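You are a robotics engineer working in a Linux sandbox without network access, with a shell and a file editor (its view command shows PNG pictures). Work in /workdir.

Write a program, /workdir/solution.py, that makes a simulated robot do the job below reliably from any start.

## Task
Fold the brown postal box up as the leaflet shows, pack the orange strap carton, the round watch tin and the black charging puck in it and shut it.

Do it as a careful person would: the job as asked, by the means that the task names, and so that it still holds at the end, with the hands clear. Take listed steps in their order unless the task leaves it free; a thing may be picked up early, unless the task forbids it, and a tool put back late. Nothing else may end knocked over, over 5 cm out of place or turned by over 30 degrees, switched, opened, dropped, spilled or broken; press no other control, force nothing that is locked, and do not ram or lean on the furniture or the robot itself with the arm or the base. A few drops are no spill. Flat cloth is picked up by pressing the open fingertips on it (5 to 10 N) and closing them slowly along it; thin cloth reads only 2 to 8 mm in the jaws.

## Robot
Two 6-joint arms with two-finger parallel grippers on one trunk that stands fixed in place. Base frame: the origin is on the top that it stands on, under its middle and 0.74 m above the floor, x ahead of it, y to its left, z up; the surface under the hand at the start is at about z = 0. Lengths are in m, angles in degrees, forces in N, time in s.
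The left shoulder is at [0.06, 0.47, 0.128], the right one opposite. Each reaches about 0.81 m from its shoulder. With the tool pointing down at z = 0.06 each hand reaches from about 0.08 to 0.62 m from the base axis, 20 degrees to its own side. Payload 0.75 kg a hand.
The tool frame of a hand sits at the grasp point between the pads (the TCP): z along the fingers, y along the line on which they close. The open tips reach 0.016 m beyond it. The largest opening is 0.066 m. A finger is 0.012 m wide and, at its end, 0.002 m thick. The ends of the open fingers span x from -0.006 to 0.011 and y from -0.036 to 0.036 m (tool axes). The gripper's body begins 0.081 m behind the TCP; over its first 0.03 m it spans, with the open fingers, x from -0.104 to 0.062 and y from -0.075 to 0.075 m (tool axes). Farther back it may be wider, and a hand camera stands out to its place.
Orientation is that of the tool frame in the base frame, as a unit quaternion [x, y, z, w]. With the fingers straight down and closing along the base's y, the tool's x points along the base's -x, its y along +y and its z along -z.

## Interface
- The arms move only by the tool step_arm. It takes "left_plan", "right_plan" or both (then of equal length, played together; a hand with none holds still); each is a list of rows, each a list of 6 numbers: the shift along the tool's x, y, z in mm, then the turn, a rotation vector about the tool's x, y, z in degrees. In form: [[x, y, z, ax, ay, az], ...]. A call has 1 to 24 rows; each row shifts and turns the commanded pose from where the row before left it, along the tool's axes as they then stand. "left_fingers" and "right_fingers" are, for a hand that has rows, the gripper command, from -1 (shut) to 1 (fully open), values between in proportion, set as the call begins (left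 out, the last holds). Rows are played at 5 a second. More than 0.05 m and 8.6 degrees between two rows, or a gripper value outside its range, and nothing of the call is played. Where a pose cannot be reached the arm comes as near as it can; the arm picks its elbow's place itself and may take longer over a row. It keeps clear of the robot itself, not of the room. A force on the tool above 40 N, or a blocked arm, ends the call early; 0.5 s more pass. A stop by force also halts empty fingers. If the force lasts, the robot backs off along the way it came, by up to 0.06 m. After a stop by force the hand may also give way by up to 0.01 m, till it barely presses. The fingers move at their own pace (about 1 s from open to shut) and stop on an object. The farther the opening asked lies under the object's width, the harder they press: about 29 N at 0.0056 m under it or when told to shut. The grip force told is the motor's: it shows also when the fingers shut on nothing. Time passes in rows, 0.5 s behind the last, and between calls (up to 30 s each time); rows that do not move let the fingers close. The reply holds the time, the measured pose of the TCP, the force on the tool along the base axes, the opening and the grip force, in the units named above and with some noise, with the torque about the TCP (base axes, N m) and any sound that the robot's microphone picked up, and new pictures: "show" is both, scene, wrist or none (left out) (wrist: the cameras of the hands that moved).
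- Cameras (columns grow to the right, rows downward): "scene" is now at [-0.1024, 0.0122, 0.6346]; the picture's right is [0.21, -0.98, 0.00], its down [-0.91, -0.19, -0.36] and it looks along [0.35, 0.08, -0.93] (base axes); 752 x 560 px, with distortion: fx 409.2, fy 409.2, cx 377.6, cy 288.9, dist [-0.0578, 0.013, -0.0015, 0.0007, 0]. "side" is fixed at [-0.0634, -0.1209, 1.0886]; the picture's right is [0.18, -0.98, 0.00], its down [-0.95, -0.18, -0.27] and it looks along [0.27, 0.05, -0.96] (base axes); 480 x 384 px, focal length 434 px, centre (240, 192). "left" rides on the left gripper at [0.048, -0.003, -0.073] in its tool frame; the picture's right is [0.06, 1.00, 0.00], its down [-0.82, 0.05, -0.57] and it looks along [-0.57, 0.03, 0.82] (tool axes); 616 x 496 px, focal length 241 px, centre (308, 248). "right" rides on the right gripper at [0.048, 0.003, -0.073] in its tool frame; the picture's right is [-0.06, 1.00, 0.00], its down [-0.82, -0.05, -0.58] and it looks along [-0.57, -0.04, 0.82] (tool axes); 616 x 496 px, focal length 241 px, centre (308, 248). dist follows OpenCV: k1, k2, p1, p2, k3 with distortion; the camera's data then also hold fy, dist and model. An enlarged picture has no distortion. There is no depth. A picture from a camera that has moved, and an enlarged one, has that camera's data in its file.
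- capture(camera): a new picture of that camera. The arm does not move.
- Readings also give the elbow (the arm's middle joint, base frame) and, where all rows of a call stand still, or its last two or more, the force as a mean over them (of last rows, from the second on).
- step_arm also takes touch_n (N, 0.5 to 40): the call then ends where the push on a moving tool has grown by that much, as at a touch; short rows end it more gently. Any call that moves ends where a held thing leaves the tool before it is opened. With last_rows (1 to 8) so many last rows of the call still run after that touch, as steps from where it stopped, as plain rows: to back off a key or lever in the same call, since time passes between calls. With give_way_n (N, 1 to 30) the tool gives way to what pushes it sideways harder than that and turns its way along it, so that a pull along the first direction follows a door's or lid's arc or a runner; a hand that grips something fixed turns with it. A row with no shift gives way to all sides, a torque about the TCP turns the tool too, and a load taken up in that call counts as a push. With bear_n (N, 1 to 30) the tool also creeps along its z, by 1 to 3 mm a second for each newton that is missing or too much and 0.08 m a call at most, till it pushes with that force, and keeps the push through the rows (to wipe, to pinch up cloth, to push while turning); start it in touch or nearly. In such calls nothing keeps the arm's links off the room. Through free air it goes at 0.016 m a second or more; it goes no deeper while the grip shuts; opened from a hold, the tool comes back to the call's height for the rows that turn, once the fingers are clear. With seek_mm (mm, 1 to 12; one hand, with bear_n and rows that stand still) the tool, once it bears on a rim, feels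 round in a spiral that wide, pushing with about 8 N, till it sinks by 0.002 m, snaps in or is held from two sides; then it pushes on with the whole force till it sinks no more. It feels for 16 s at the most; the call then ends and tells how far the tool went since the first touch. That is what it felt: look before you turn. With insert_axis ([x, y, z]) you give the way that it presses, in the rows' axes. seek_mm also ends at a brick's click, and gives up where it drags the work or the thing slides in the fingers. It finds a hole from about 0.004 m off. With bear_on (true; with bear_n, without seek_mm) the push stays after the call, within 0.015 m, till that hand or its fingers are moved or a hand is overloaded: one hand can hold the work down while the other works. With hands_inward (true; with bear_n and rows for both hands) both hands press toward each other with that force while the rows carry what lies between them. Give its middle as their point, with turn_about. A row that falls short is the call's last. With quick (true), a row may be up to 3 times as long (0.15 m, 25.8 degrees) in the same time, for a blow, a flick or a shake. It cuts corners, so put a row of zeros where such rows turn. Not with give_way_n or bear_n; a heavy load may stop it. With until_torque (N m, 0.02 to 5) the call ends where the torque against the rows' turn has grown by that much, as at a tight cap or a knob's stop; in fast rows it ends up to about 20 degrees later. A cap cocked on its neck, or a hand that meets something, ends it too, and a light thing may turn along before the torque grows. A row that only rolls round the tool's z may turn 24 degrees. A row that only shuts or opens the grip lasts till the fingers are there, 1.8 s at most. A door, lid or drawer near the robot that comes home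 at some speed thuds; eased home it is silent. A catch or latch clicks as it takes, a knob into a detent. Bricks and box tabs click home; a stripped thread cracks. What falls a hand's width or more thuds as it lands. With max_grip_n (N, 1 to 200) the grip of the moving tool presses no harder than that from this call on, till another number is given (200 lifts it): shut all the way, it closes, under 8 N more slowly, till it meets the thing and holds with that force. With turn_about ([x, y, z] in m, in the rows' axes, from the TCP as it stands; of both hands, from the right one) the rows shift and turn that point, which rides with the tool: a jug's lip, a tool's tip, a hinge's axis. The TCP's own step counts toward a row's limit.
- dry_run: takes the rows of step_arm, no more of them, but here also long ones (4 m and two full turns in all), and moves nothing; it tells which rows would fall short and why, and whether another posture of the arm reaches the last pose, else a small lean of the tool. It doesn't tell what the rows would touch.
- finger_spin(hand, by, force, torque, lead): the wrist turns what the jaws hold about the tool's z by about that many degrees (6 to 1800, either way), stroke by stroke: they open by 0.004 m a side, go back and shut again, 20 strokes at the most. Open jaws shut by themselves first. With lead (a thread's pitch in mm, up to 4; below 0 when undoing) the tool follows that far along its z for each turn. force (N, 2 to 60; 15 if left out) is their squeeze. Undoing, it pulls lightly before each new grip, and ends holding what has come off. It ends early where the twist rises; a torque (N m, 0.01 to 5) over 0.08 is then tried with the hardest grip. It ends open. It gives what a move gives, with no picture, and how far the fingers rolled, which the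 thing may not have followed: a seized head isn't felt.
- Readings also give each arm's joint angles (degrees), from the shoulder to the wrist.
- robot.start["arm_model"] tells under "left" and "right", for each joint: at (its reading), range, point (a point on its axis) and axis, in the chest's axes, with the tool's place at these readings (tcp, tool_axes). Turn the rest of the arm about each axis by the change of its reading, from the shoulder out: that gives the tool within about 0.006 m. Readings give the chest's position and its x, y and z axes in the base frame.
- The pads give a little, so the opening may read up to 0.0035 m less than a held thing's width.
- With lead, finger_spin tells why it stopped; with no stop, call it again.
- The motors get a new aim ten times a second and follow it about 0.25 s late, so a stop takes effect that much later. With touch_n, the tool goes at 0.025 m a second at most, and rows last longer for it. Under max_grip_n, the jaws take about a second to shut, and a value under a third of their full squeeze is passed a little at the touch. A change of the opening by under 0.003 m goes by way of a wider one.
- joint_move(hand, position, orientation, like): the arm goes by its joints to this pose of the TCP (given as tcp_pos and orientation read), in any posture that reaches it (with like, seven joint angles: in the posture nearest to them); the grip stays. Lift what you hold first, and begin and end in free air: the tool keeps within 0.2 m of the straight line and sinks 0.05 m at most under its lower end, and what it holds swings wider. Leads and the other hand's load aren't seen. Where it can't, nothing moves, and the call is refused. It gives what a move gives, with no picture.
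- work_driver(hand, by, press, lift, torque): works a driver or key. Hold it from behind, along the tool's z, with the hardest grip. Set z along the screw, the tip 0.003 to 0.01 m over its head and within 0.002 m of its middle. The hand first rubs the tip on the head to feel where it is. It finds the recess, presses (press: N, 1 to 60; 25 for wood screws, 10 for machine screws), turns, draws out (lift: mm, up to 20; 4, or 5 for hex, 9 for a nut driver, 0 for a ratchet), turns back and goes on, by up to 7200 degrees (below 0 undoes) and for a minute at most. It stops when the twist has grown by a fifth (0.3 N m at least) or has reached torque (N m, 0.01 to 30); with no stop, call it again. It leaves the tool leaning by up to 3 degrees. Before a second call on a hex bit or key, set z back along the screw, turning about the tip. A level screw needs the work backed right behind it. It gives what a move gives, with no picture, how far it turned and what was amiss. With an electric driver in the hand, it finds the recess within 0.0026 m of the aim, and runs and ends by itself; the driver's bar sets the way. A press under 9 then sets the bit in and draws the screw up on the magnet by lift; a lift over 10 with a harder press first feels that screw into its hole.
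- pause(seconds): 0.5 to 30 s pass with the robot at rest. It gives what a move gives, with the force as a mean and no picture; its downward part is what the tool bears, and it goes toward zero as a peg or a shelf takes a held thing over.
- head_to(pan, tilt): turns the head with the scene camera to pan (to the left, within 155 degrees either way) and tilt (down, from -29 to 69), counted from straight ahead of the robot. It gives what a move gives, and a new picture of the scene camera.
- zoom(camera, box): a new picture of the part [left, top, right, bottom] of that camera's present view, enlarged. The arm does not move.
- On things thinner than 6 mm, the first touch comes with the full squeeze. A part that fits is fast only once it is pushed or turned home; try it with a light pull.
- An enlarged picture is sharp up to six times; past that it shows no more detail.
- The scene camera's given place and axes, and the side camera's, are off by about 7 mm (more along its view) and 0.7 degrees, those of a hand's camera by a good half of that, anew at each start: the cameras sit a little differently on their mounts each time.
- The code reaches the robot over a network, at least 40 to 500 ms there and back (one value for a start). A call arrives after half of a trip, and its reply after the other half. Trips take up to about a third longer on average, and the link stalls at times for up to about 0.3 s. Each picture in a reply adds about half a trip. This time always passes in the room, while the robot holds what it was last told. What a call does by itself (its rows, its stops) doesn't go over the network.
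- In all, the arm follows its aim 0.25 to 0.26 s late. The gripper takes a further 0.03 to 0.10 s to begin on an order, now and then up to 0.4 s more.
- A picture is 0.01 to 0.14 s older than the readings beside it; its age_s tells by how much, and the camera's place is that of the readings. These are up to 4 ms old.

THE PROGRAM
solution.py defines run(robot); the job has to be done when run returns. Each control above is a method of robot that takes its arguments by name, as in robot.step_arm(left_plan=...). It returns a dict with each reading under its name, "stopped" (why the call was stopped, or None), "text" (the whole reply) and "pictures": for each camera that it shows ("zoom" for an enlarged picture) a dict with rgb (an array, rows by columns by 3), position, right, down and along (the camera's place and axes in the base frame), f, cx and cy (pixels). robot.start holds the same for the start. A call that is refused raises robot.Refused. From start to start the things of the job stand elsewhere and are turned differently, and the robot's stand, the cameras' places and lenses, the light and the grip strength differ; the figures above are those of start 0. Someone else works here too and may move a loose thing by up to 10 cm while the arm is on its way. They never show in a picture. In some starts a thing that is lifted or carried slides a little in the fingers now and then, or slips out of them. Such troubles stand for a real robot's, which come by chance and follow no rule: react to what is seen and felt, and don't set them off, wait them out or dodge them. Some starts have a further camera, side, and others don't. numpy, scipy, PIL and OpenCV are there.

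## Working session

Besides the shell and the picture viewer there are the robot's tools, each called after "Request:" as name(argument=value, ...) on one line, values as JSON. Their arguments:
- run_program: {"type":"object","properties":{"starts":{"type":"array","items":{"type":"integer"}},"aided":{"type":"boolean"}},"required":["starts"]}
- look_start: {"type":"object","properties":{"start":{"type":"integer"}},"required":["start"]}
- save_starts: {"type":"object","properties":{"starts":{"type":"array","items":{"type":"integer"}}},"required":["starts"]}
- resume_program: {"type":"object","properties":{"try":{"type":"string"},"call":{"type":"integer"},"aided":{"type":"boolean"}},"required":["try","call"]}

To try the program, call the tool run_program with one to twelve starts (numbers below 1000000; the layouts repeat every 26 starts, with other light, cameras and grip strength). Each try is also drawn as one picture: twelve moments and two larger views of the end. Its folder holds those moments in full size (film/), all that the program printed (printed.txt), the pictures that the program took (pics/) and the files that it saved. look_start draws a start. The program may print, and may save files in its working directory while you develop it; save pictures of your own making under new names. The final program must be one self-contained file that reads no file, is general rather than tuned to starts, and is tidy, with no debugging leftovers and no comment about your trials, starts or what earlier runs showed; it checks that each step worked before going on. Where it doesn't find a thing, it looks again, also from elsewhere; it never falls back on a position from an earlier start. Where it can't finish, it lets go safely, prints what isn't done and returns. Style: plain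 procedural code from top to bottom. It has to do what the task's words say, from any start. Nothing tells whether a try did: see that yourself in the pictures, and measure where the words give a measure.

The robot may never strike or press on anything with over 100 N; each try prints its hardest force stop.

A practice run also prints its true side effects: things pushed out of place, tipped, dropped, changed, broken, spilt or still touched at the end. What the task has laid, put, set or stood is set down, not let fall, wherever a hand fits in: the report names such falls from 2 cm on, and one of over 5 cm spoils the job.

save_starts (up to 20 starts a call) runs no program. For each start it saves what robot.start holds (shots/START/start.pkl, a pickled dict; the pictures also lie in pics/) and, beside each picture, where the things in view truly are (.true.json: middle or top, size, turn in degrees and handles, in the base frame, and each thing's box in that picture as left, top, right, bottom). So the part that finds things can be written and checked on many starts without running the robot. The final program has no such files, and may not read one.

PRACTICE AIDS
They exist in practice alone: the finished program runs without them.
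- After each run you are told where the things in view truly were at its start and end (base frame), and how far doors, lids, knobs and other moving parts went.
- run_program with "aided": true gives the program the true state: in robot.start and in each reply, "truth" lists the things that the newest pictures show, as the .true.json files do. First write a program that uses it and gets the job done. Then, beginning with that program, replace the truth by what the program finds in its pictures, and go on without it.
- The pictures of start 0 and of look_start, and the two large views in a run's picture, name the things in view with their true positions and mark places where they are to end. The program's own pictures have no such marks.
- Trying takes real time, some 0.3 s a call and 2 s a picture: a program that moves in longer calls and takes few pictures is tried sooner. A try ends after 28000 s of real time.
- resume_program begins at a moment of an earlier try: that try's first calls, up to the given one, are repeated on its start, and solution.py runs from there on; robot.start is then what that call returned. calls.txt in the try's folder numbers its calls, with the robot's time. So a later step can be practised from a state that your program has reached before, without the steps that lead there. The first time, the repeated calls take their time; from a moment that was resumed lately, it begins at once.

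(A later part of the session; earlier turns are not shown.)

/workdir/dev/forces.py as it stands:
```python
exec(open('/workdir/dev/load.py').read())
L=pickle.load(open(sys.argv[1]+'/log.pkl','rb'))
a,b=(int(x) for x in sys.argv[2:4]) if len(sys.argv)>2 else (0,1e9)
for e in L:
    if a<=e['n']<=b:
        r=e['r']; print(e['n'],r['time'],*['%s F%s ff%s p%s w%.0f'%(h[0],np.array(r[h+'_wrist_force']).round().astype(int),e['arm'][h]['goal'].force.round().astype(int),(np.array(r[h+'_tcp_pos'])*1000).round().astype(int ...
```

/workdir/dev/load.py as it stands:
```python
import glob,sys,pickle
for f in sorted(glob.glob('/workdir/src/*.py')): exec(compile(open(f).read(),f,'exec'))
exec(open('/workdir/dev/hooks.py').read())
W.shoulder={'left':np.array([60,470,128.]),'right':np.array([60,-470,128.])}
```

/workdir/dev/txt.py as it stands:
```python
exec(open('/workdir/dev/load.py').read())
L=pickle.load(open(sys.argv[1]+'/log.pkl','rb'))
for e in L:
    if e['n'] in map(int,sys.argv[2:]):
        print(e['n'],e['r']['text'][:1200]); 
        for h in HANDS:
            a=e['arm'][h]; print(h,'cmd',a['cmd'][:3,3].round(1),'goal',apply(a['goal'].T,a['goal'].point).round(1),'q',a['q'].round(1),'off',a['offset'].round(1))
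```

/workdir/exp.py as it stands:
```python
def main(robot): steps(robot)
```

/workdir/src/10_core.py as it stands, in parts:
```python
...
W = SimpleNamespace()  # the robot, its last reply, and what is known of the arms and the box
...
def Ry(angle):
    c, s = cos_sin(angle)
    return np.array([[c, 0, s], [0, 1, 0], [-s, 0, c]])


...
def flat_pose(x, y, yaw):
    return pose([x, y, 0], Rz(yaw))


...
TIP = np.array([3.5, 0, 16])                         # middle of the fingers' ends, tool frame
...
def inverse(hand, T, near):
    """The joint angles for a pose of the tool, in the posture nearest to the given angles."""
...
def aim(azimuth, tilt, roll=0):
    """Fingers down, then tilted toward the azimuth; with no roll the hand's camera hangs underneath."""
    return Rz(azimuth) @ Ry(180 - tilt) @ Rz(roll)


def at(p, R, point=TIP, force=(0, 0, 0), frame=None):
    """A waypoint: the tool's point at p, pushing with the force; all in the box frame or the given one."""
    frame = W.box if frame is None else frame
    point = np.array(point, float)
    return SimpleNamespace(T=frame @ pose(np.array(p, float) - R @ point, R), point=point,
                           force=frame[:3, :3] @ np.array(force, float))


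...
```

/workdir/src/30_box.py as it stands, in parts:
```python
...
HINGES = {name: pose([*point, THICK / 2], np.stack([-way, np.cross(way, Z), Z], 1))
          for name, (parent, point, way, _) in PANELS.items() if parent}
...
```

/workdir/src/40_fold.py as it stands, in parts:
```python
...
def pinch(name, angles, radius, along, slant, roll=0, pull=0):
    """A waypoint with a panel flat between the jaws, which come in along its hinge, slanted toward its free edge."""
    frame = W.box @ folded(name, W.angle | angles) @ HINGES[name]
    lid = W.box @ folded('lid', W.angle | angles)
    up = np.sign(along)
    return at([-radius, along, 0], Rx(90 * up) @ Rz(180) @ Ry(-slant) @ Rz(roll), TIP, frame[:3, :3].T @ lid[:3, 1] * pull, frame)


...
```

```bash
cd /workdir; python3 dev/forces.py runs/053_start13 472 490 | cut -d' ' -f1,2,12- ; echo;  python3 dev/forces.py runs/053_start1 104 120 | cut -d' ' -f1,2,12-; echo; python3 dev/pry.py runs/053_start*; cat dev/pry.py
```

```text
472 707.8 242] w50 r F[2 0 3] ff[0 0 0] p[ 166 -277   27] w56 
473 711.0 p[226 392 242] w50 r F[ 0  2 23] ff[  0   0 -28] p[ 167 -276   18] w56 
474 712.8 242] w50 r F[ 0  0 24] ff[  0   0 -28] p[ 166 -273   18] w46 
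475 713.9 p[226 392 242] w50 r F[ 0 -2 32] ff[  0   5 -28] p[ 166 -273   17] w46 
476 714.9 242] w50 r F[ 1 -1 32] ff[  0   5 -28] p[ 166 -273   17] w46 
477 715.9 242] w50 r F[ 0 -2 34] ff[  0   5 -28] p[ 166 -273   17] w46 
478 716.9 242] w50 r F[ 1 -1 34] ff[  0   5 -28] p[ 166 -273   17] w46 
479 717.8 242] w50 r F[ 1 -3 34] ff[  0   5 -28] p[ 166 -273   17] w45 
480 719.3 p[226 392 242] w50 r F[ 1 -5 36] ff[  0   5 -28] p[ 166 -275   17] w43 
481 720.3 p[226 392 242] w50 r F[ 0 -4 38] ff[  0   5 -28] p[ 166 -275   17] w41 
482 721.8 p[226 392 242] w50 r F[ 0 -5 40] ff[  0   5 -28] p[ 166 -277   17] w38 
483 724.8 242] w50 r F[ -3 -11  24] ff[  0   5 -28] p[ 166 -264   24] w37 
484 727.7 p[226 392 241] w50 r F[ -2 -13  28] ff[  0   6 -28] p[ 165 -260   26] w37 
485 729.7 p[226 392 241] w50 r F[ -2 -16  27] ff[  0   7 -28] p[ 165 -255   28] w37 
486 735.1 p[226 392 241] w50 r F[ -2 -15  29] ff[  0   7 -28] p[ 165 -248   30] w37 
487 736.1 p[226 392 241] w50 r F[ -2 -15  28] ff[  0   7 -28] p[ 165 -248   30] w37 
488 737.8 241] w50 r F[ -1 -10  15] ff[  0   4 -14] p[ 165 -248   30] w37 
489 739.4 p[226 392 241] w50 r F[ 1  6 -5] ff[0 0 0] p[ 166 -250   38] w44 
490 741.0 241] w50 r F[-1  1 -6] ff[0 0 0] p[ 166 -255   75] w66 

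104 194.1 242] w50 r F[0 2 4] ff[0 0 0] p[ 66 -95  27] w64 
105 195.7 242] w50 r F[ 0  8 -3] ff[0 0 0] p[ 70 -96  26] w64 
106 199.2 242] w50 r F[ 0 -5 27] ff[  0   0 -28] p[ 70 -97  20] w64 
107 201.4 242] w50 r F[ 0  3 31] ff[  0   0 -28] p[ 74 -98  20] w55 
108 202.9 242] w50 r F[-3 -2 28] ff[  5   0 -28] p[ 74 -98  20] w54 
109 204.8 241] w50 r F[-4 -3 30] ff[  5   0 -28] p[ 71 -98  20] w49 
110 208.5 241] w50 r F[-9 -6 27] ff[  5   0 -28] p[ 81 -99  26] w47 
111 211.9 p[242 401 241] w50 r F[-10  -4  29] ff[  6   0 -28] p[  87 -100   28] w47 
112 214.3 241] w50 r F[-13  -4  31] ff[  7   0 -28] p[  93 -102   29] w46 
113 220.1 241] w50 r F[-12  -6  33] ff[  7   0 -28] p[ 101 -103   29] w46 
114 221.5 p[242 401 241] w50 r F[-12  -6  33] ff[  7   0 -28] p[ 101 -103   29] w46 
115 223.7 241] w50 r F[-4 -2 20] ff[  4   0 -14] p[ 101 -102   30] w46 
116 225.7 p[242 401 241] w50 r F[ 0  0 -5] ff[0 0 0] p[ 102 -101   35] w53 
117 227.6 241] w50 r F[-1 -1 -6] ff[0 0 0] p[ 100 -101   68] w66 
118 231.6 241] w50 r F[ 0  1 -4] ff[0 0 0] p[ 240 -394  246] w66 

053_start1 right ('side', -1) 0 0 call 42 -> mv 7,-2,-3 L=27 
      [3.8 1.9 w64.0 g0] [3.9 2.1 w54.7 g8] [4.2 1.6 w54.4 g8] [4.0 1.3 w54.4 g8] [4.1 1.2 w54.4 g8] [4.0 1.1 w53.8 g5] [4.0 1.1 w52.5 g6] [4.2 1.2 w48.0 g6] [4.7 16.1 w45.8 g13] [5.0 24.2 w45.4 g9] [5.3 30.9 w45.4 g6] [5.7 39.3 w45.1 g5]
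053_start1 right ('side', 1) -32 0 call 10 -> mv -3,-3,1 R=27 
      [4.7 2.7 w64.3 g1] [4.7 2.7 w54.7 g8] [4.9 2.4 w54.4 g7] [4.9 2.4 w49.0 g4] [4.8 16.6 w47.4 g12] [4.7 24.3 w47.0 g9] [5.0 31.2 w46.4 g8] [5.5 39.8 w45.8 g3] [5.5 39.8 w45.8 g3]
053_start1 right inner 0 0 call 179 -> mv -0,9,0 I=22 
      [5.1 3.1 w60.2 g1] [5.1 3.2 w51.8 g9] [5.1 2.6 w51.8 g8] [5.1 2.6 w51.8 g9] [5.3 2.7 w49.0 g7] [5.5 2.8 w47.7 g8] [5.5 2.8 w46.7 g6] [5.4 17.2 w45.1 g11] [5.7 25.3 w44.8 g9] [5.8 31.9 w44.5 g5] [5.8 35.4 w44.2 g4]
053_start1 right inner 0 1 call 208 -> mv -0,4,-0 I=40 
      [5.2 3.3 w57.3 g2] [4.8 3.1 w46.7 g9] [5.1 16.4 w45.1 g11] [5.3 24.0 w43.5 g9] [5.4 29.8 w41.9 g4] [5.7 32.9 w40.6 g2] [6.8 6.8 w44.2 g0] [6.8 6.8 w44.2 g0] [6.7 6.7 w44.2 g0]
053_start13 right ('side', -1) 0 0 call 93 -> mv 4,-1,-1 L=9 
      [0.9 -1.0 w64.4 g1] [1.0 -0.6 w52.5 g7] [0.9 -1.4 w52.5 g6] [1.1 -1.6 w52.5 g6] [1.1 -1.6 w51.8 g5] [1.5 -1.2 w48.5 g6] [1.5 13.2 w46.9 g13] [1.6 21.1 w46.5 g8] [1.7 17.2 w28.1 g0]
053_start13 right ('side', -1) 0 1 call 120 -> mv 1,-1,-1 L=36 
      [1.0 -0.9 w66.0 g1] [1.0 -0.6 w54.1 g6] [1.6 14.4 w52.5 g11] [1.5 23.1 w51.5 g7] [1.6 29.6 w50.2 g6] [1.9 37.5 w48.2 g2] [1.8 37.4 w48.2 g1]
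053_start13 right ('side', 1) -32 0 call 17 -> mv -4,-3,2 R=26 
      [0.9 -1.3 w64.4 g1] [1.0 -0.8 w55.8 g9] [1.0 -1.9 w55.8 g8] [1.1 -1.9 w55.8 g9] [1.0 -2.0 w52.8 g5] [1.0 -2.0 w48.2 g4] [1.3 12.6 w46.5 g13] [1.5 20.5 w46.2 g9] [2.0 27.6 w45.9 g5] [2.2 35.6 w45.2 g4] [2.2 35.6 w45.2 g4]
053_start13 right inner 0 0 call 254 -> mv 0,7,0 I=21 
      [-0.5 -2.8 w60.1 g1] [-0.4 -2.4 w49.8 g9] [-0.3 -3.2 w49.8 g8] [-0.3 -3.3 w47.5 g7] [-0.1 -3.0 w45.9 g7] [0.6 12.0 w44.9 g12] [1.2 20.6 w44.6 g8] [1.8 27.4 w43.9 g8] [1.5 30.7 w43.9 g3]
053_start13 right inner 0 1 call 277 -> mv 1,3,-0 I=37 
      [-0.3 -2.5 w56.8 g0] [-0.3 -2.2 w45.9 g6] [0.2 11.2 w44.2 g12] [0.7 19.2 w43.6 g7] [1.0 25.3 w42.2 g6] [0.9 28.2 w41.3 g3] [4.6 4.6 w43.9 g0]
053_start13 right flap 0 1 call 471 -> mv -2,-8,-0 flap=27 
      [2.4 0.6 w56.4 g2] [2.3 0.8 w45.5 g8] [2.3 0.1 w45.5 g8] [2.4 -0.1 w45.5 g8] [2.4 -0.2 w45.5 g8] [2.4 -0.2 w45.5 g7] [2.4 -0.2 w45.2 g7] [2.5 -0.2 w42.6 g4] [2.7 -0.2 w40.9 g4] [2.6 -0.1 w38.0 g5] [2.8 12.0 w36.6 g11] [2.6 18.3 w36.6 g10]
053_start16 right ('side', -1) 0 0 call 93 -> mv 8,0,-1 L=0 
      [3.4 1.4 w64.7 g2] [3.3 1.6 w55.4 g6] [3.4 0.9 w55.4 g6] [3.3 0.7 w55.4 g6] [3.3 0.6 w55.4 g6] [3.4 0.7 w55.1 g6] [3.4 0.6 w51.0 g6] [3.4 0.6 w46.1 g5] [3.4 13.1 w38.9 g0] [3.5 14.9 w27.3 g0]
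053_start16 right ('side', -1) 0 1 call 121 -> mv 8,0,-1 L=1 
      [3.2 1.5 w66.1 g0] [3.3 1.8 w55.4 g8] [3.4 0.9 w55.4 g8] [3.4 0.7 w55.4 g8] [3.4 0.7 w55.4 g8] [3.5 0.8 w54.8 g6] [3.3 0.5 w49.9 g7] [3.3 0.5 w46.1 g6] [3.5 13.6 w40.3 g0] [3.5 15.0 w27.8 g0]
053_start16 right ('side', -1) 0 2 call 162 -> mv 3,-2,-2 L=26 
      [2.9 1.2 w64.4 g1] [3.1 1.7 w53.1 g7] [3.1 0.7 w53.1 g8] [3.1 0.7 w53.1 g8] [3.1 0.4 w53.1 g8] [3.2 0.5 w53.1 g8] [3.6 0.9 w49.0 g6] [3.6 15.5 w47.3 g11] [4.0 23.7 w47.0 g9] [4.2 30.4 w46.4 g5] [4.6 38.7 w45.8 g2] [4.6 38.7 w45.8 g3]
053_start16 right ('side', 1) -32 0 call 22 -> mv -3,-3,2 R=26 
      [3.1 0.7 w64.4 g2] [3.2 1.3 w54.8 g8] [2.7 -0.1 w54.8 g8] [3.3 0.4 w51.6 g4] [3.4 0.5 w49.6 g5] [3.2 0.3 w46.1 g4] [3.8 14.5 w43.8 g11] [4.6 22.7 w43.8 g11] [5.1 29.6 w43.8 g6] [5.8 38.2 w43.8 g6] [5.8 38.2 w43.8 g6]
053_start16 right inner 0 0 call 307 -> mv 0,5,0 I=21 
      [3.4 0.9 w60.3 g1] [3.6 1.8 w51.9 g8] [3.7 1.1 w51.6 g8] [3.7 0.8 w49.3 g6] [3.7 0.8 w49.3 g6] [3.6 0.7 w47.3 g5] [4.1 15.9 w46.1 g12] [4.2 24.0 w45.5 g9] [4.3 30.9 w45.2 g5] [4.2 34.0 w44.7 g3]
053_start16 right inner 0 1 call 334 -> mv -0,3,-0 I=38 
      [3.5 1.5 w55.7 g0] [3.6 1.6 w46.7 g8] [3.7 14.6 w44.9 g12] [3.8 22.2 w43.5 g8] [4.1 28.3 w41.8 g5] [3.9 30.9 w40.6 g2]
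053_start16 right flap 0 3 call 569 -> mv -2,-2,-0 T=86 I=93 flap=28 
      [2.7 0.8 w55.4 g1] [2.6 0.9 w44.4 g6] [2.6 0.3 w44.4 g5] [2.6 0.1 w44.4 g5] [2.6 0.0 w44.4 g6] [2.7 -0.0 w42.9 g6] [2.8 0.0 w40.6 g3] [3.2 0.4 w39.4 g5] [3.2 13.0 w38.0 g11] [3.7 20.3 w37.7 g10] [4.1 26.2 w37.4 g5] [4.7 33.1 w37.1 g4]
053_start19 right ('side', -1) 0 0 call 59 -> mv 5,-3,-3 L=27 
      [0.4 -1.7 w64.3 g2] [0.5 -1.3 w53.9 g5] [0.4 -2.0 w53.7 g5] [0.4 -2.3 w53.7 g6] [0.6 -2.2 w53.4 g4] [0.6 -2.2 w50.3 g4] [0.5 -2.4 w49.1 g4] [1.0 12.4 w46.9 g12] [1.6 20.9 w46.6 g9] [1.7 27.6 w46.2 g5] [2.0 35.8 w45.7 g2] [2.0 35.8 w45.7 g3]
053_start19 right ('side', 1) -32 0 call 11 -> mv -6,-2,2 R=26 
      [1.1 -1.0 w64.1 g1] [1.2 -0.7 w54.6 g7] [1.1 -1.5 w54.6 g7] [1.4 -1.4 w53.7 g5] [1.5 -1.4 w53.6 g4] [1.3 -1.6 w52.0 g4] [1.4 -1.4 w46.2 g6] [1.8 12.5 w45.1 g12] [1.8 20.5 w45.1 g10] [1.7 26.8 w45.1 g6] [1.6 35.0 w45.1 g5] [1.6 35.0 w45.1 g5]
053_start19 right inner 0 0 call 197 -> mv -1,7,0 I=20 
      [-0.3 -2.3 w59.8 g0] [-0.0 -2.0 w49.5 g7] [0.1 -2.7 w48.8 g5] [-0.2 -3.0 w47.3 g4] [0.8 12.2 w45.7 g13] [1.3 20.7 w45.4 g9] [1.5 27.5 w45.1 g5] [1.9 31.6 w44.7 g4]
053_start19 right inner 0 1 call 221 -> mv 1,4,-0 I=36 
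      [-0.1 -2.4 w57.5 g0] [-0.1 -2.3 w45.9 g7] [0.5 11.6 w44.4 g12] [0.7 19.1 w43.5 g8] [1.2 25.5 w42.3 g6] [1.1 28.7 w41.7 g3] [4.6 4.6 w43.5 g0] [4.6 4.6 w43.5 g0]
053_start19 right flap 0 0 call 414 -> mv -2,-6,-0 flap=28 
      [1.8 0.1 w56.8 g2] [1.9 0.6 w43.9 g7] [1.9 -0.0 w43.5 g7] [2.0 -0.3 w43.7 g7] [2.0 -0.4 w43.7 g6] [2.1 -0.7 w43.9 g7] [2.1 -0.7 w43.7 g7] [1.9 -0.9 w41.5 g5] [2.1 -0.7 w38.9 g5] [1.9 12.1 w37.7 g12] [1.7 18.3 w37.4 g9] [1.5 23.3 w37.2 g4]
053_start6 left ('side', 1) 0 0 call 59 -> mv -5,-3,3 R=27 
      [2.2 0.0 w64.4 g1] [2.1 0.3 w55.1 g5] [2.2 -0.3 w55.1 g5] [2.3 -0.5 w53.8 g5] [2.3 -0.5 w53.5 g6] [2.4 -0.4 w49.2 g7] [2.4 14.2 w47.5 g12] [3.1 22.7 w46.9 g8] [3.4 29.5 w46.5 g7] [3.7 37.9 w45.9 g3] [3.6 37.8 w45.9 g2]
053_start6 left ('side', -1) 32 0 call 118 -> mv 4,-2,-2 L=27 
      [2.6 0.5 w64.4 g1] [2.4 0.7 w54.5 g8] [2.4 -0.3 w54.5 g9] [2.5 -0.3 w54.1 g8] [2.3 -0.6 w51.2 g6] [2.6 -0.2 w47.9 g6] [2.7 13.8 w46.5 g12] [2.7 21.9 w46.2 g8] [3.1 28.9 w45.9 g7] [3.3 37.0 w45.5 g2] [3.3 37.0 w45.5 g2]
053_start6 left inner 0 0 call 199 -> mv -0,9,-0 I=21 
      [1.9 -0.3 w60.4 g2] [1.8 -0.1 w50.8 g8] [2.1 -0.5 w50.8 g7] [2.1 -0.6 w50.5 g6] [2.4 -0.4 w47.5 g4] [2.3 -0.4 w45.2 g8] [2.8 14.1 w43.9 g11] [3.4 22.3 w43.6 g10] [3.4 28.8 w43.6 g5] [3.6 32.4 w43.2 g5]
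053_start6 left inner 0 1 call 226 -> mv -1,3,0 I=37 
      [2.2 0.1 w56.8 g0] [2.1 0.2 w46.9 g6] [2.3 13.4 w44.9 g11] [3.0 21.7 w43.9 g8] [3.2 27.8 w42.6 g4] [3.1 30.5 w41.3 g3] [5.4 5.4 w43.9 g0] [5.4 5.4 w43.9 g0]
053_start6 left flap 0 0 call 413 -> mv 1,-5,-0 flap=28 
      [2.5 0.7 w56.1 g1] [2.4 0.9 w45.2 g9] [2.4 0.2 w45.2 g8] [2.4 0.0 w45.2 g8] [2.5 -0.1 w45.2 g8] [2.7 -0.1 w44.9 g7] [2.6 -0.2 w44.6 g6] [2.5 -0.4 w41.9 g4] [2.7 -0.2 w40.6 g5] [2.7 -0.2 w40.6 g5] [2.5 -0.4 w38.3 g4] [2.7 12.6 w37.0 g12]
"""pry.py run_dir : tip heights during each pry"""
exec(open('/workdir/dev/load.py').read())
import re
for d in sys.argv[1:]:
    L={e['n']:e for e in pickle.load(open(d+'/log.pkl','rb'))}; lines=open(d+'/log.txt').read().split('\n')
    for i,l in enumerate(lines):
        if not l.startswith('> pry_up'): continue
        h=l.split()[2]; n=int(l.split()[-1]); res=[x for x in lines[i:] if x.startswith(('LOOK','EXC'))][0]
        print(d[5:],l[9:40],'->',re.sub(r'.*(mv \S+).*true',r'\1',res)[:60]); o=[]
        for k in range(n+1,n+26):
            if k not in L: continue
            e=L[k]; a=e['arm'][h]
            if np.linalg.norm(a['goal'].force)<20: continue
            W.arm={h:SimpleNamespace(offset=a['offset'])}; W.reply=e['r']; T=true_pose(h); w=opening(h)
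            s=np.sign(a['goal'].point[1]); pi,po=apply(T,(3.5,s*w/2,16)),apply(T,(3.5,-s*w/2,16))
            o.append('[%.1f %.1f w%.1f g%.0f]'%(pi[2],po[2],w,e['r'][h+'_finger_force']))
        print('     ',' '.join(o[:12]))
```

```bash
cd /workdir; python3 dev/pry.py runs/052_start* | grep -A1 "side" | grep -v '^--' | sed -E 's/\[[-0-9.]+ [-0-9.]+ w([0-9.]+) g[0-9]+\]/\1/g' | paste - - | cut -c1-170
```

```text
052_start0 right ('side', -1) 0 4.5 call 5 -> mv 7,-4,-3 L=26 	      64.4 54.7 45.0 42.8 42.5 42.8 42.8 42.8
052_start0 right ('side', 1) -32 4.5 call  -> mv -3,-2,2 R=27 	      64.1 53.6 48.2 46.8 46.4 46.1 45.4 45.4
052_start1 right ('side', -1) 0 4.5 call 5 -> mv 3,-1,-1 L=16 	      64.0 52.8 51.8 49.9 49.0 48.3 27.5 27.5
052_start1 right ('side', -1) 0 5.3 call 8 -> mv 2,-1,-1 L=41 	      62.1 50.2 48.6 47.7 46.4 44.5 44.5
052_start1 right ('side', 1) -32 5.3 call  -> mv -16,2,0 R=0 	      64.0 55.0 43.8 28.5 65.9 54.4 42.2 29.4
052_start1 right ('side', 1) -32 4.8 call  -> mv -13,2,-0 R=0 	      65.9 54.4 42.2 29.4
052_start1 right ('side', 1) -32 4 call 21 -> mv -4,-3,2 R=27 	      65.0 56.0 47.4 45.8 45.4 45.4 45.1 45.1
052_start16 right ('side', -1) 0 4.5 call 7 -> mv 3,0,-0 L=3 	      64.4 53.9 50.8 49.0 29.0 66.1 55.7 45.8
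052_start16 right ('side', -1) 0 5.3 call 9 -> mv 5,-5,-3 L=28 	      66.1 55.7 45.8 43.8 43.8 43.8 43.8 43.8
052_start16 right ('side', 1) -32 4.5 call  -> mv -10,0,-0 R=0 	      64.1 53.9 44.4 32.8 66.1
052_start16 right ('side', 1) -32 5.3 call  -> mv -15,1,1 R=0 	      66.1 54.5 40.6 31.0
052_start16 right ('side', 1) -32 4.8 call  -> mv -14,4,-1 R=0 	      65.0 55.7 41.8 28.1 49.3
052_start16 right ('side', 1) -32 4 call 26 -> mv -4,-2,2 R=26 	      64.1 52.5 47.8 46.4 46.1 45.8 45.2 45.2
052_start2 right ('side', -1) 0 4.5 call 5 -> mv 6,-3,-3 L=27 	      64.1 53.9 45.5 43.2 43.2 43.2 43.2 43.2
052_start2 right ('side', 1) -32 4.5 call  -> mv -5,-3,2  	      64.4 54.8 48.7 46.4 46.1 45.8 45.2 45.2
052_start3 right ('side', -1) 0 4.5 call 4 -> mv 6,-4,-3 L=26 	      64.0 52.8 46.0 42.8 42.8 42.8 43.2 43.2
052_start3 right ('side', 1) -32 4.5 call  -> mv -5,-3,2  	      64.0 53.6 46.4 44.8 44.8 44.8 44.8 44.8
052_start6 left ('side', 1) 0 4.5 call 42 -> mv -5,-3,3 R=26 	      64.4 53.5 46.5 45.2 45.2 45.2 44.9 44.9
052_start6 left ('side', -1) 32 4.5 call 9 -> mv 5,-3,-2 L=26 	      64.4 54.1 46.2 44.6 44.6 44.6 44.6 44.6
```

```bash
cd /workdir; cp -r src bak/src_0300; for s in 6 16 19; do echo == $s; grep -A70 "mark 8" runs/053_start$s/log.txt | cut -c1-130 | grep -v LOOK | paste -s -d'|' ; done
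```

```text
== 6
== mark 8 call 571 t 992.3|  locate strap carton 0.96 156.0 -253.0 64|  locate watch tin 0.85 223.0 -292.5 0|  locate charging puck 0.96 94.0 -218.0 0|> pack strap carton call 574|  locate strap carton 0.96 156.0 -253.0 64|  locate strap carton 0.93 157.5 -252.5 63|  at strap carton [0.2 0.2 0.3]|  down strap carton [-0.9 -1.2 -0.8] 24.8|  locate strap carton 0.96 153.0 -25.0 91|> pack watch tin call 610|  locate watch tin 0.85 223.0 -292.5 0|  locate watch tin 0.88 224.5 -290.0 0|  at watch tin [-1.1  0.9 -1.1]|  down watch tin [-0.8  0.5 -0.5] 52.8|  locate watch tin 0.86 201.0 -10.0 0|> pack charging puck call 647|  locate charging puck 0.96 94.0 -218.0 0|  locate charging puck 0.86 92.5 -218.5 0|  at charging puck [-0.3  0.9 -0.3]|  down charging puck [ 0.4 -0.7 -1.8] 40.3|  locate charging puck 0.90 115.0 -12.5 0|  locate strap carton 0.97 153.0 -25.0 91|  locate watch tin 0.86 201.0 -10.5 0|  locate charging puck 0.90 115.0 -12.5 0|== mark 9 call 691 t 1113.1|> shut_lid call 691|== mark 10 call 723 t 1174.4
== 16
== mark 8 call 706 t 1223.6|  locate strap carton 0.97 68.5 252.0 11|  locate watch tin 0.83 58.5 329.0 0|  locate charging puck 0.96 80.0 181.5 0|> pack strap carton call 709|  locate strap carton 0.97 68.5 252.0 11|  locate strap carton 0.95 70.0 253.0 11|  at strap carton [ 2.5 -0.2 -1.1]|  down strap carton [-0.7 -0.3 -1.7] 24.9|  locate strap carton 0.95 159.0 6.5 92|> pack watch tin call 745|  locate watch tin 0.83 58.5 329.0 0|  locate watch tin 0.88 59.0 327.0 0|  at watch tin [-0.2 -1.4 -0.6]|  down watch tin [-0.3 -0.8 -1.2] 52.5|  locate watch tin 0.83 209.0 -2.5 0|> pack charging puck call 785|  locate charging puck 0.96 80.0 181.5 0|  locate charging puck 0.95 79.0 181.0 0|  at charging puck [ 0.9 -1.5 -0.3]|  down charging puck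 [ 2.3 -0.9  0.5] 40.3|  locate charging puck 0.90 117.5 -5.0 0|  locate strap carton 0.95 159.5 6.5 93|  locate watch tin 0.83 209.0 -2.5 0|  locate charging puck 0.90 117.5 -5.0 0|== mark 9 call 831 t 1365.8|> shut_lid call 831|== mark 10 call 868 t 1436.0
== 19
== mark 8 call 552 t 904.5|  locate strap carton 0.96 210.5 245.5 175|  locate watch tin 0.84 222.5 322.5 0|  locate charging puck 0.96 202.0 174.5 0|> pack strap carton call 555|  locate strap carton 0.96 210.5 245.5 175|  locate strap carton 0.96 210.5 246.0 175|  at strap carton [1.4 0.7 0. ]|  down strap carton [ 0.3  0.2 -0.7] 25.0|  locate strap carton 0.95 157.5 15.5 90|> pack watch tin call 591|  locate watch tin 0.84 222.5 322.5 0|  locate watch tin 0.88 221.5 321.0 0|  at watch tin [-0.4  0.3 -0.5]|  down watch tin [-0.2 -0.3 -1.2] 52.9|  locate watch tin 0.82 206.5 6.0 0|> pack charging puck call 624|  locate charging puck 0.96 202.0 174.5 0|  locate charging puck 0.96 201.0 174.0 0|  at charging puck [-0.  -0.  -1.1]|  down charging puck [ 0.3  0.3 -1.2] 40.3|  locate charging puck 0.91 115.5 5.0 0|  locate strap carton 0.95 158.0 15.5 91|  locate watch tin 0.83 206.5 6.0 0|  locate charging puck 0.90 115.5 5.0 0|== mark 9 call 669 t 1009.2|> shut_lid call 669|== mark 10 call 708 t 1074.4
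```

```bash
cd /workdir; python3 dev/forces.py runs/053_start19 444 453; python3 dev/forces.py runs/053_start6 468 476; python3 dev/txt.py runs/053_start19 447 | grep right; python3 dev/forces.py runs/053_start1 72 79
```

```text
444 696.9 l F[ 0 -1  3] ff[0 0 0] p[193  17  32] w44 r F[1 0 3] ff[0 0 0] p[ 154 -276   50] w31 
445 699.7 l F[ 1 -4 21] ff[  0   0 -23] p[194  18  20] w44 r F[2 0 3] ff[0 0 0] p[ 154 -276   49] w31 
446 701.2 l F[ 1 -4 20] ff[  0   0 -23] p[194  18  20] w44 r F[-2 -1  7] ff[0 0 0] p[ 155 -265   23] w31 
447 703.4 l F[ 0  0 23] ff[  0   0 -23] p[194  19  20] w44 r F[ -9 -26  15] ff[ 0  0 -6] p[ 157 -263   26] w14 
448 708.8 l F[ 0  0 21] ff[  0   0 -23] p[194  20  20] w44 r F[-1 -9  0] ff[0 0 2] p[ 154 -112  210] w2 
449 714.2 l F[ 0 -1 21] ff[  0   0 -23] p[194  20  20] w44 r F[ 0 -8 -3] ff[0 0 2] p[154 -52 219] w2 
450 715.4 l F[-1  0 21] ff[  0   0 -23] p[194  20  20] w44 r F[ 0 -9 -3] ff[0 0 2] p[154 -52 219] w2 
451 718.6 l F[ 0  1 21] ff[  0   0 -23] p[194  20  20] w44 r F[-2  4  5] ff[ 0 -1  2] p[ 156 -164  190] w2 
452 720.2 l F[-1  0 21] ff[  0   0 -23] p[194  20  20] w44 r F[0 1 1] ff[ 0 -1  2] p[ 156 -165  188] w40 
453 721.8 l F[ 0  0 21] ff[  0   0 -23] p[194  20  20] w44 r F[-2  1 -4] ff[0 0 0] p[ 154 -198  239] w40 
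468 784.2 l F[-1  9 -1] ff[0 0 2] p[155 111 210] w2 r F[ 0  4 22] ff[  0   0 -23] p[188 -13  21] w44 
469 789.7 l F[ 0 10 -1] ff[0 0 2] p[156  50 220] w2 r F[-1  2 22] ff[  0   0 -23] p[188 -13  21] w44 
470 791.0 l F[ 0  9 -1] ff[0 0 2] p[156  49 220] w2 r F[ 0  2 21] ff[  0   0 -23] p[188 -13  21] w44 
471 794.3 l F[-1 -4  6] ff[0 1 2] p[154 160 191] w2 r F[ 0  2 22] ff[  0   0 -23] p[188 -13  21] w44 
472 796.6 l F[ 0  0 -1] ff[0 1 2] p[154 160 191] w40 r F[-1  1 21] ff[  0   0 -23] p[188 -13  21] w44 
473 798.3 l F[-2  0 -5] ff[0 0 0] p[154 196 238] w40 r F[ 1  2 21] ff[  0   0 -23] p[188 -13  21] w44 
474 801.5 l F[-2 -1  0] ff[0 0 0] p[233 398 246] w40 r F[ 0  2 22] ff[  0   0 -23] p[188 -13  21] w44 
476 805.0 l F[1 0 3] ff[0 0 0] p[232 398 245] w40 r F[ 1  0 -5] ff[0 0 0] p[188 -14  27] w44 
right_tcp_pos: [0.1571, -0.2631, 0.0264]
right_orientation: [0.093, 0.962, 0.157, 0.202]
right_wrist_force: [-9.4, -25.9, 14.8]
right_mean force: [-8.71, -26.48, 15.22]
right_torque: [0.28, 0.21, 0.01]
right_width: 0.0145
right_finger_force: 25.0
right_joint angles: [84.9, -18.0, 0.0, 158.7, -51.0, 30.2, 138.7]
right_elbow: [0.057, -0.5059, 0.4321]
right joints allow a turn about the tool's z of: [30.0, -220.0]
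right cmd [ 155.  -247.3   32.4] goal [ 161.2 -241.5   17.5] q [ 85.2 -17.5 157.1 -52.2  29.2 138.6] off [ 0.2  0.5 -0.1 -1.9  0.2 -2.7]
72 135.6 l F[0 1 1] ff[0 0 0] p[241 401 241] w50 r F[7 5 9] ff[ 0  0 -6] p[250 -81  43] w2 
73 141.4 l F[0 0 1] ff[0 0 0] p[241 401 240] w50 r F[-1  3 10] ff[ 0  0 -6] p[187 -78  27] w2 
74 145.6 l F[1 0 0] ff[0 0 0] p[241 401 240] w50 r F[ 0  4 10] ff[ 0  0 -6] p[187 -78  27] w2 
75 149.7 l F[-1  0  0] ff[0 0 0] p[241 401 240] w50 r F[-4 -5 14] ff[ 0  0 -3] p[239 -80  48] w2 
76 151.6 l F[0 0 0] ff[0 0 0] p[241 401 240] w50 r F[ 1  4 -4] ff[0 0 0] p[237 -84  42] w24 
77 155.6 l F[0 1 0] ff[0 0 0] p[241 401 240] w50 r F[-2  0 -5] ff[0 0 0] p[ 239 -394  246] w24 
```

```bash
cd /workdir; cat > /tmp/e1.py <<'EOF'
def main(robot):
    hand=W.back
    for bx,by in (158,10),(165,20),(175,20),(185,20):
      for tilt in 25,10,0,-15,-25:
        W.box=flat_pose(bx,by,180); W.angle['flap']=27
        frame=W.box@HINGES['flap']; sign=np.sign(frame[:3,1]@(frame[:3,3]-W.shoulder[hand]+[60,0,0]))
        def middle(radius,lean,aside): return at(Ry(lean)@[aside,0,radius],Ry(lean)@aim(90*sign,tilt),TIP,(0,0,0),frame)
        bf=lambda back,flap,radius=17: pinch('flap',{'back':back,'lid':0,'flap':flap},radius,W.side*.01,90-tilt,180,0)
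        path=[middle(90,-20,-17),middle(45,-20,-17),middle(15,-20,-17)]+[bf(b,max(0,70-.85*b)) for b in range(0,93,7)]+[bf(60,-3),bf(60,-3,80)]
        q=W.arm[hand].q; Q=[]
        for g in path: q=inverse(hand,g.T,q); Q.append(q)
        Q=np.array(Q); print(bx,by,tilt,'elbow max %.0f pitch %.0f..%.0f q4 %.0f..%.0f q6 %.0f..%.0f'%(Q[:,2].max(),Q[:,4].min(),Q[:,4].max(),Q[:,3].min(),Q[:,3].max(),Q[:,5].min(),Q[:,5].max()),Q[2].round())
EOF
python3 dev/dry.py runs/053_start13/state_6.pkl /tmp/e1.py
```

```text
158 10 25 elbow max 162 pitch 29..88 q4 -57..-25 q6 90..139 [ 86. -20. 162. -57.  29. 139.]
158 10 10 elbow max 159 pitch 21..90 q4 -10..3 q6 60..82 [ 64. -22. 159.  -2.  21.  68.]
158 10 0 elbow max 155 pitch 29..93 q4 -0..25 q6 32..76 [ 53. -18. 155.  25.  29.  32.]
158 10 -15 elbow max 148 pitch 45..98 q4 14..37 q6 11..71 [ 41.  -9. 148.  36.  45.  11.]
158 10 -25 elbow max 143 pitch 55..102 q4 23..43 q6 5..68 [ 36.  -1. 143.  38.  55.   5.]
165 20 25 elbow max 160 pitch 27..88 q4 -58..-25 q6 88..138 [ 83. -18. 160. -58.  27. 138.]
165 20 10 elbow max 157 pitch 20..91 q4 -10..3 q6 59..81 [ 64. -19. 157.  -1.  20.  66.]
165 20 0 elbow max 153 pitch 29..94 q4 -0..25 q6 32..76 [ 53. -16. 153.  25.  29.  32.]
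165 20 -15 elbow max 146 pitch 45..99 q4 14..37 q6 12..71 [ 42.  -7. 146.  36.  45.  12.]
165 20 -25 elbow max 141 pitch 55..103 q4 23..43 q6 6..68 [ 37.   1. 141.  38.  55.   6.]
175 20 25 elbow max 160 pitch 25..88 q4 -59..-25 q6 87..136 [ 80. -17. 160. -59.  25. 136.]
175 20 10 elbow max 156 pitch 20..91 q4 -10..5 q6 55..79 [ 61. -18. 156.   2.  20.  60.]
175 20 0 elbow max 152 pitch 30..94 q4 -0..26 q6 29..74 [ 50. -15. 152.  26.  30.  29.]
175 20 -15 elbow max 145 pitch 46..100 q4 14..37 q6 11..69 [ 40.  -5. 145.  36.  46.  11.]
175 20 -25 elbow max 139 pitch 56..104 q4 23..43 q6 5..67 [ 36.   2. 139.  37.  56.   5.]
185 20 25 elbow max 159 pitch 23..87 q4 -59..-23 q6 86..133 [ 76. -17. 159. -59.  23. 133.]
185 20 10 elbow max 155 pitch 20..91 q4 -10..7 q6 51..78 [ 58. -17. 155.   6.  20.  54.]
185 20 0 elbow max 151 pitch 30..94 q4 -0..27 q6 26..73 [ 48. -13. 151.  27.  30.  26.]
185 20 -15 elbow max 143 pitch 47..101 q4 14..37 q6 10..68 [ 38.  -4. 143.  35.  47.  10.]
185 20 -25 elbow max 138 pitch 57..105 q4 22..43 q6 5..67 [ 34.   3. 138.  36.  57.   5.]
time 0
```

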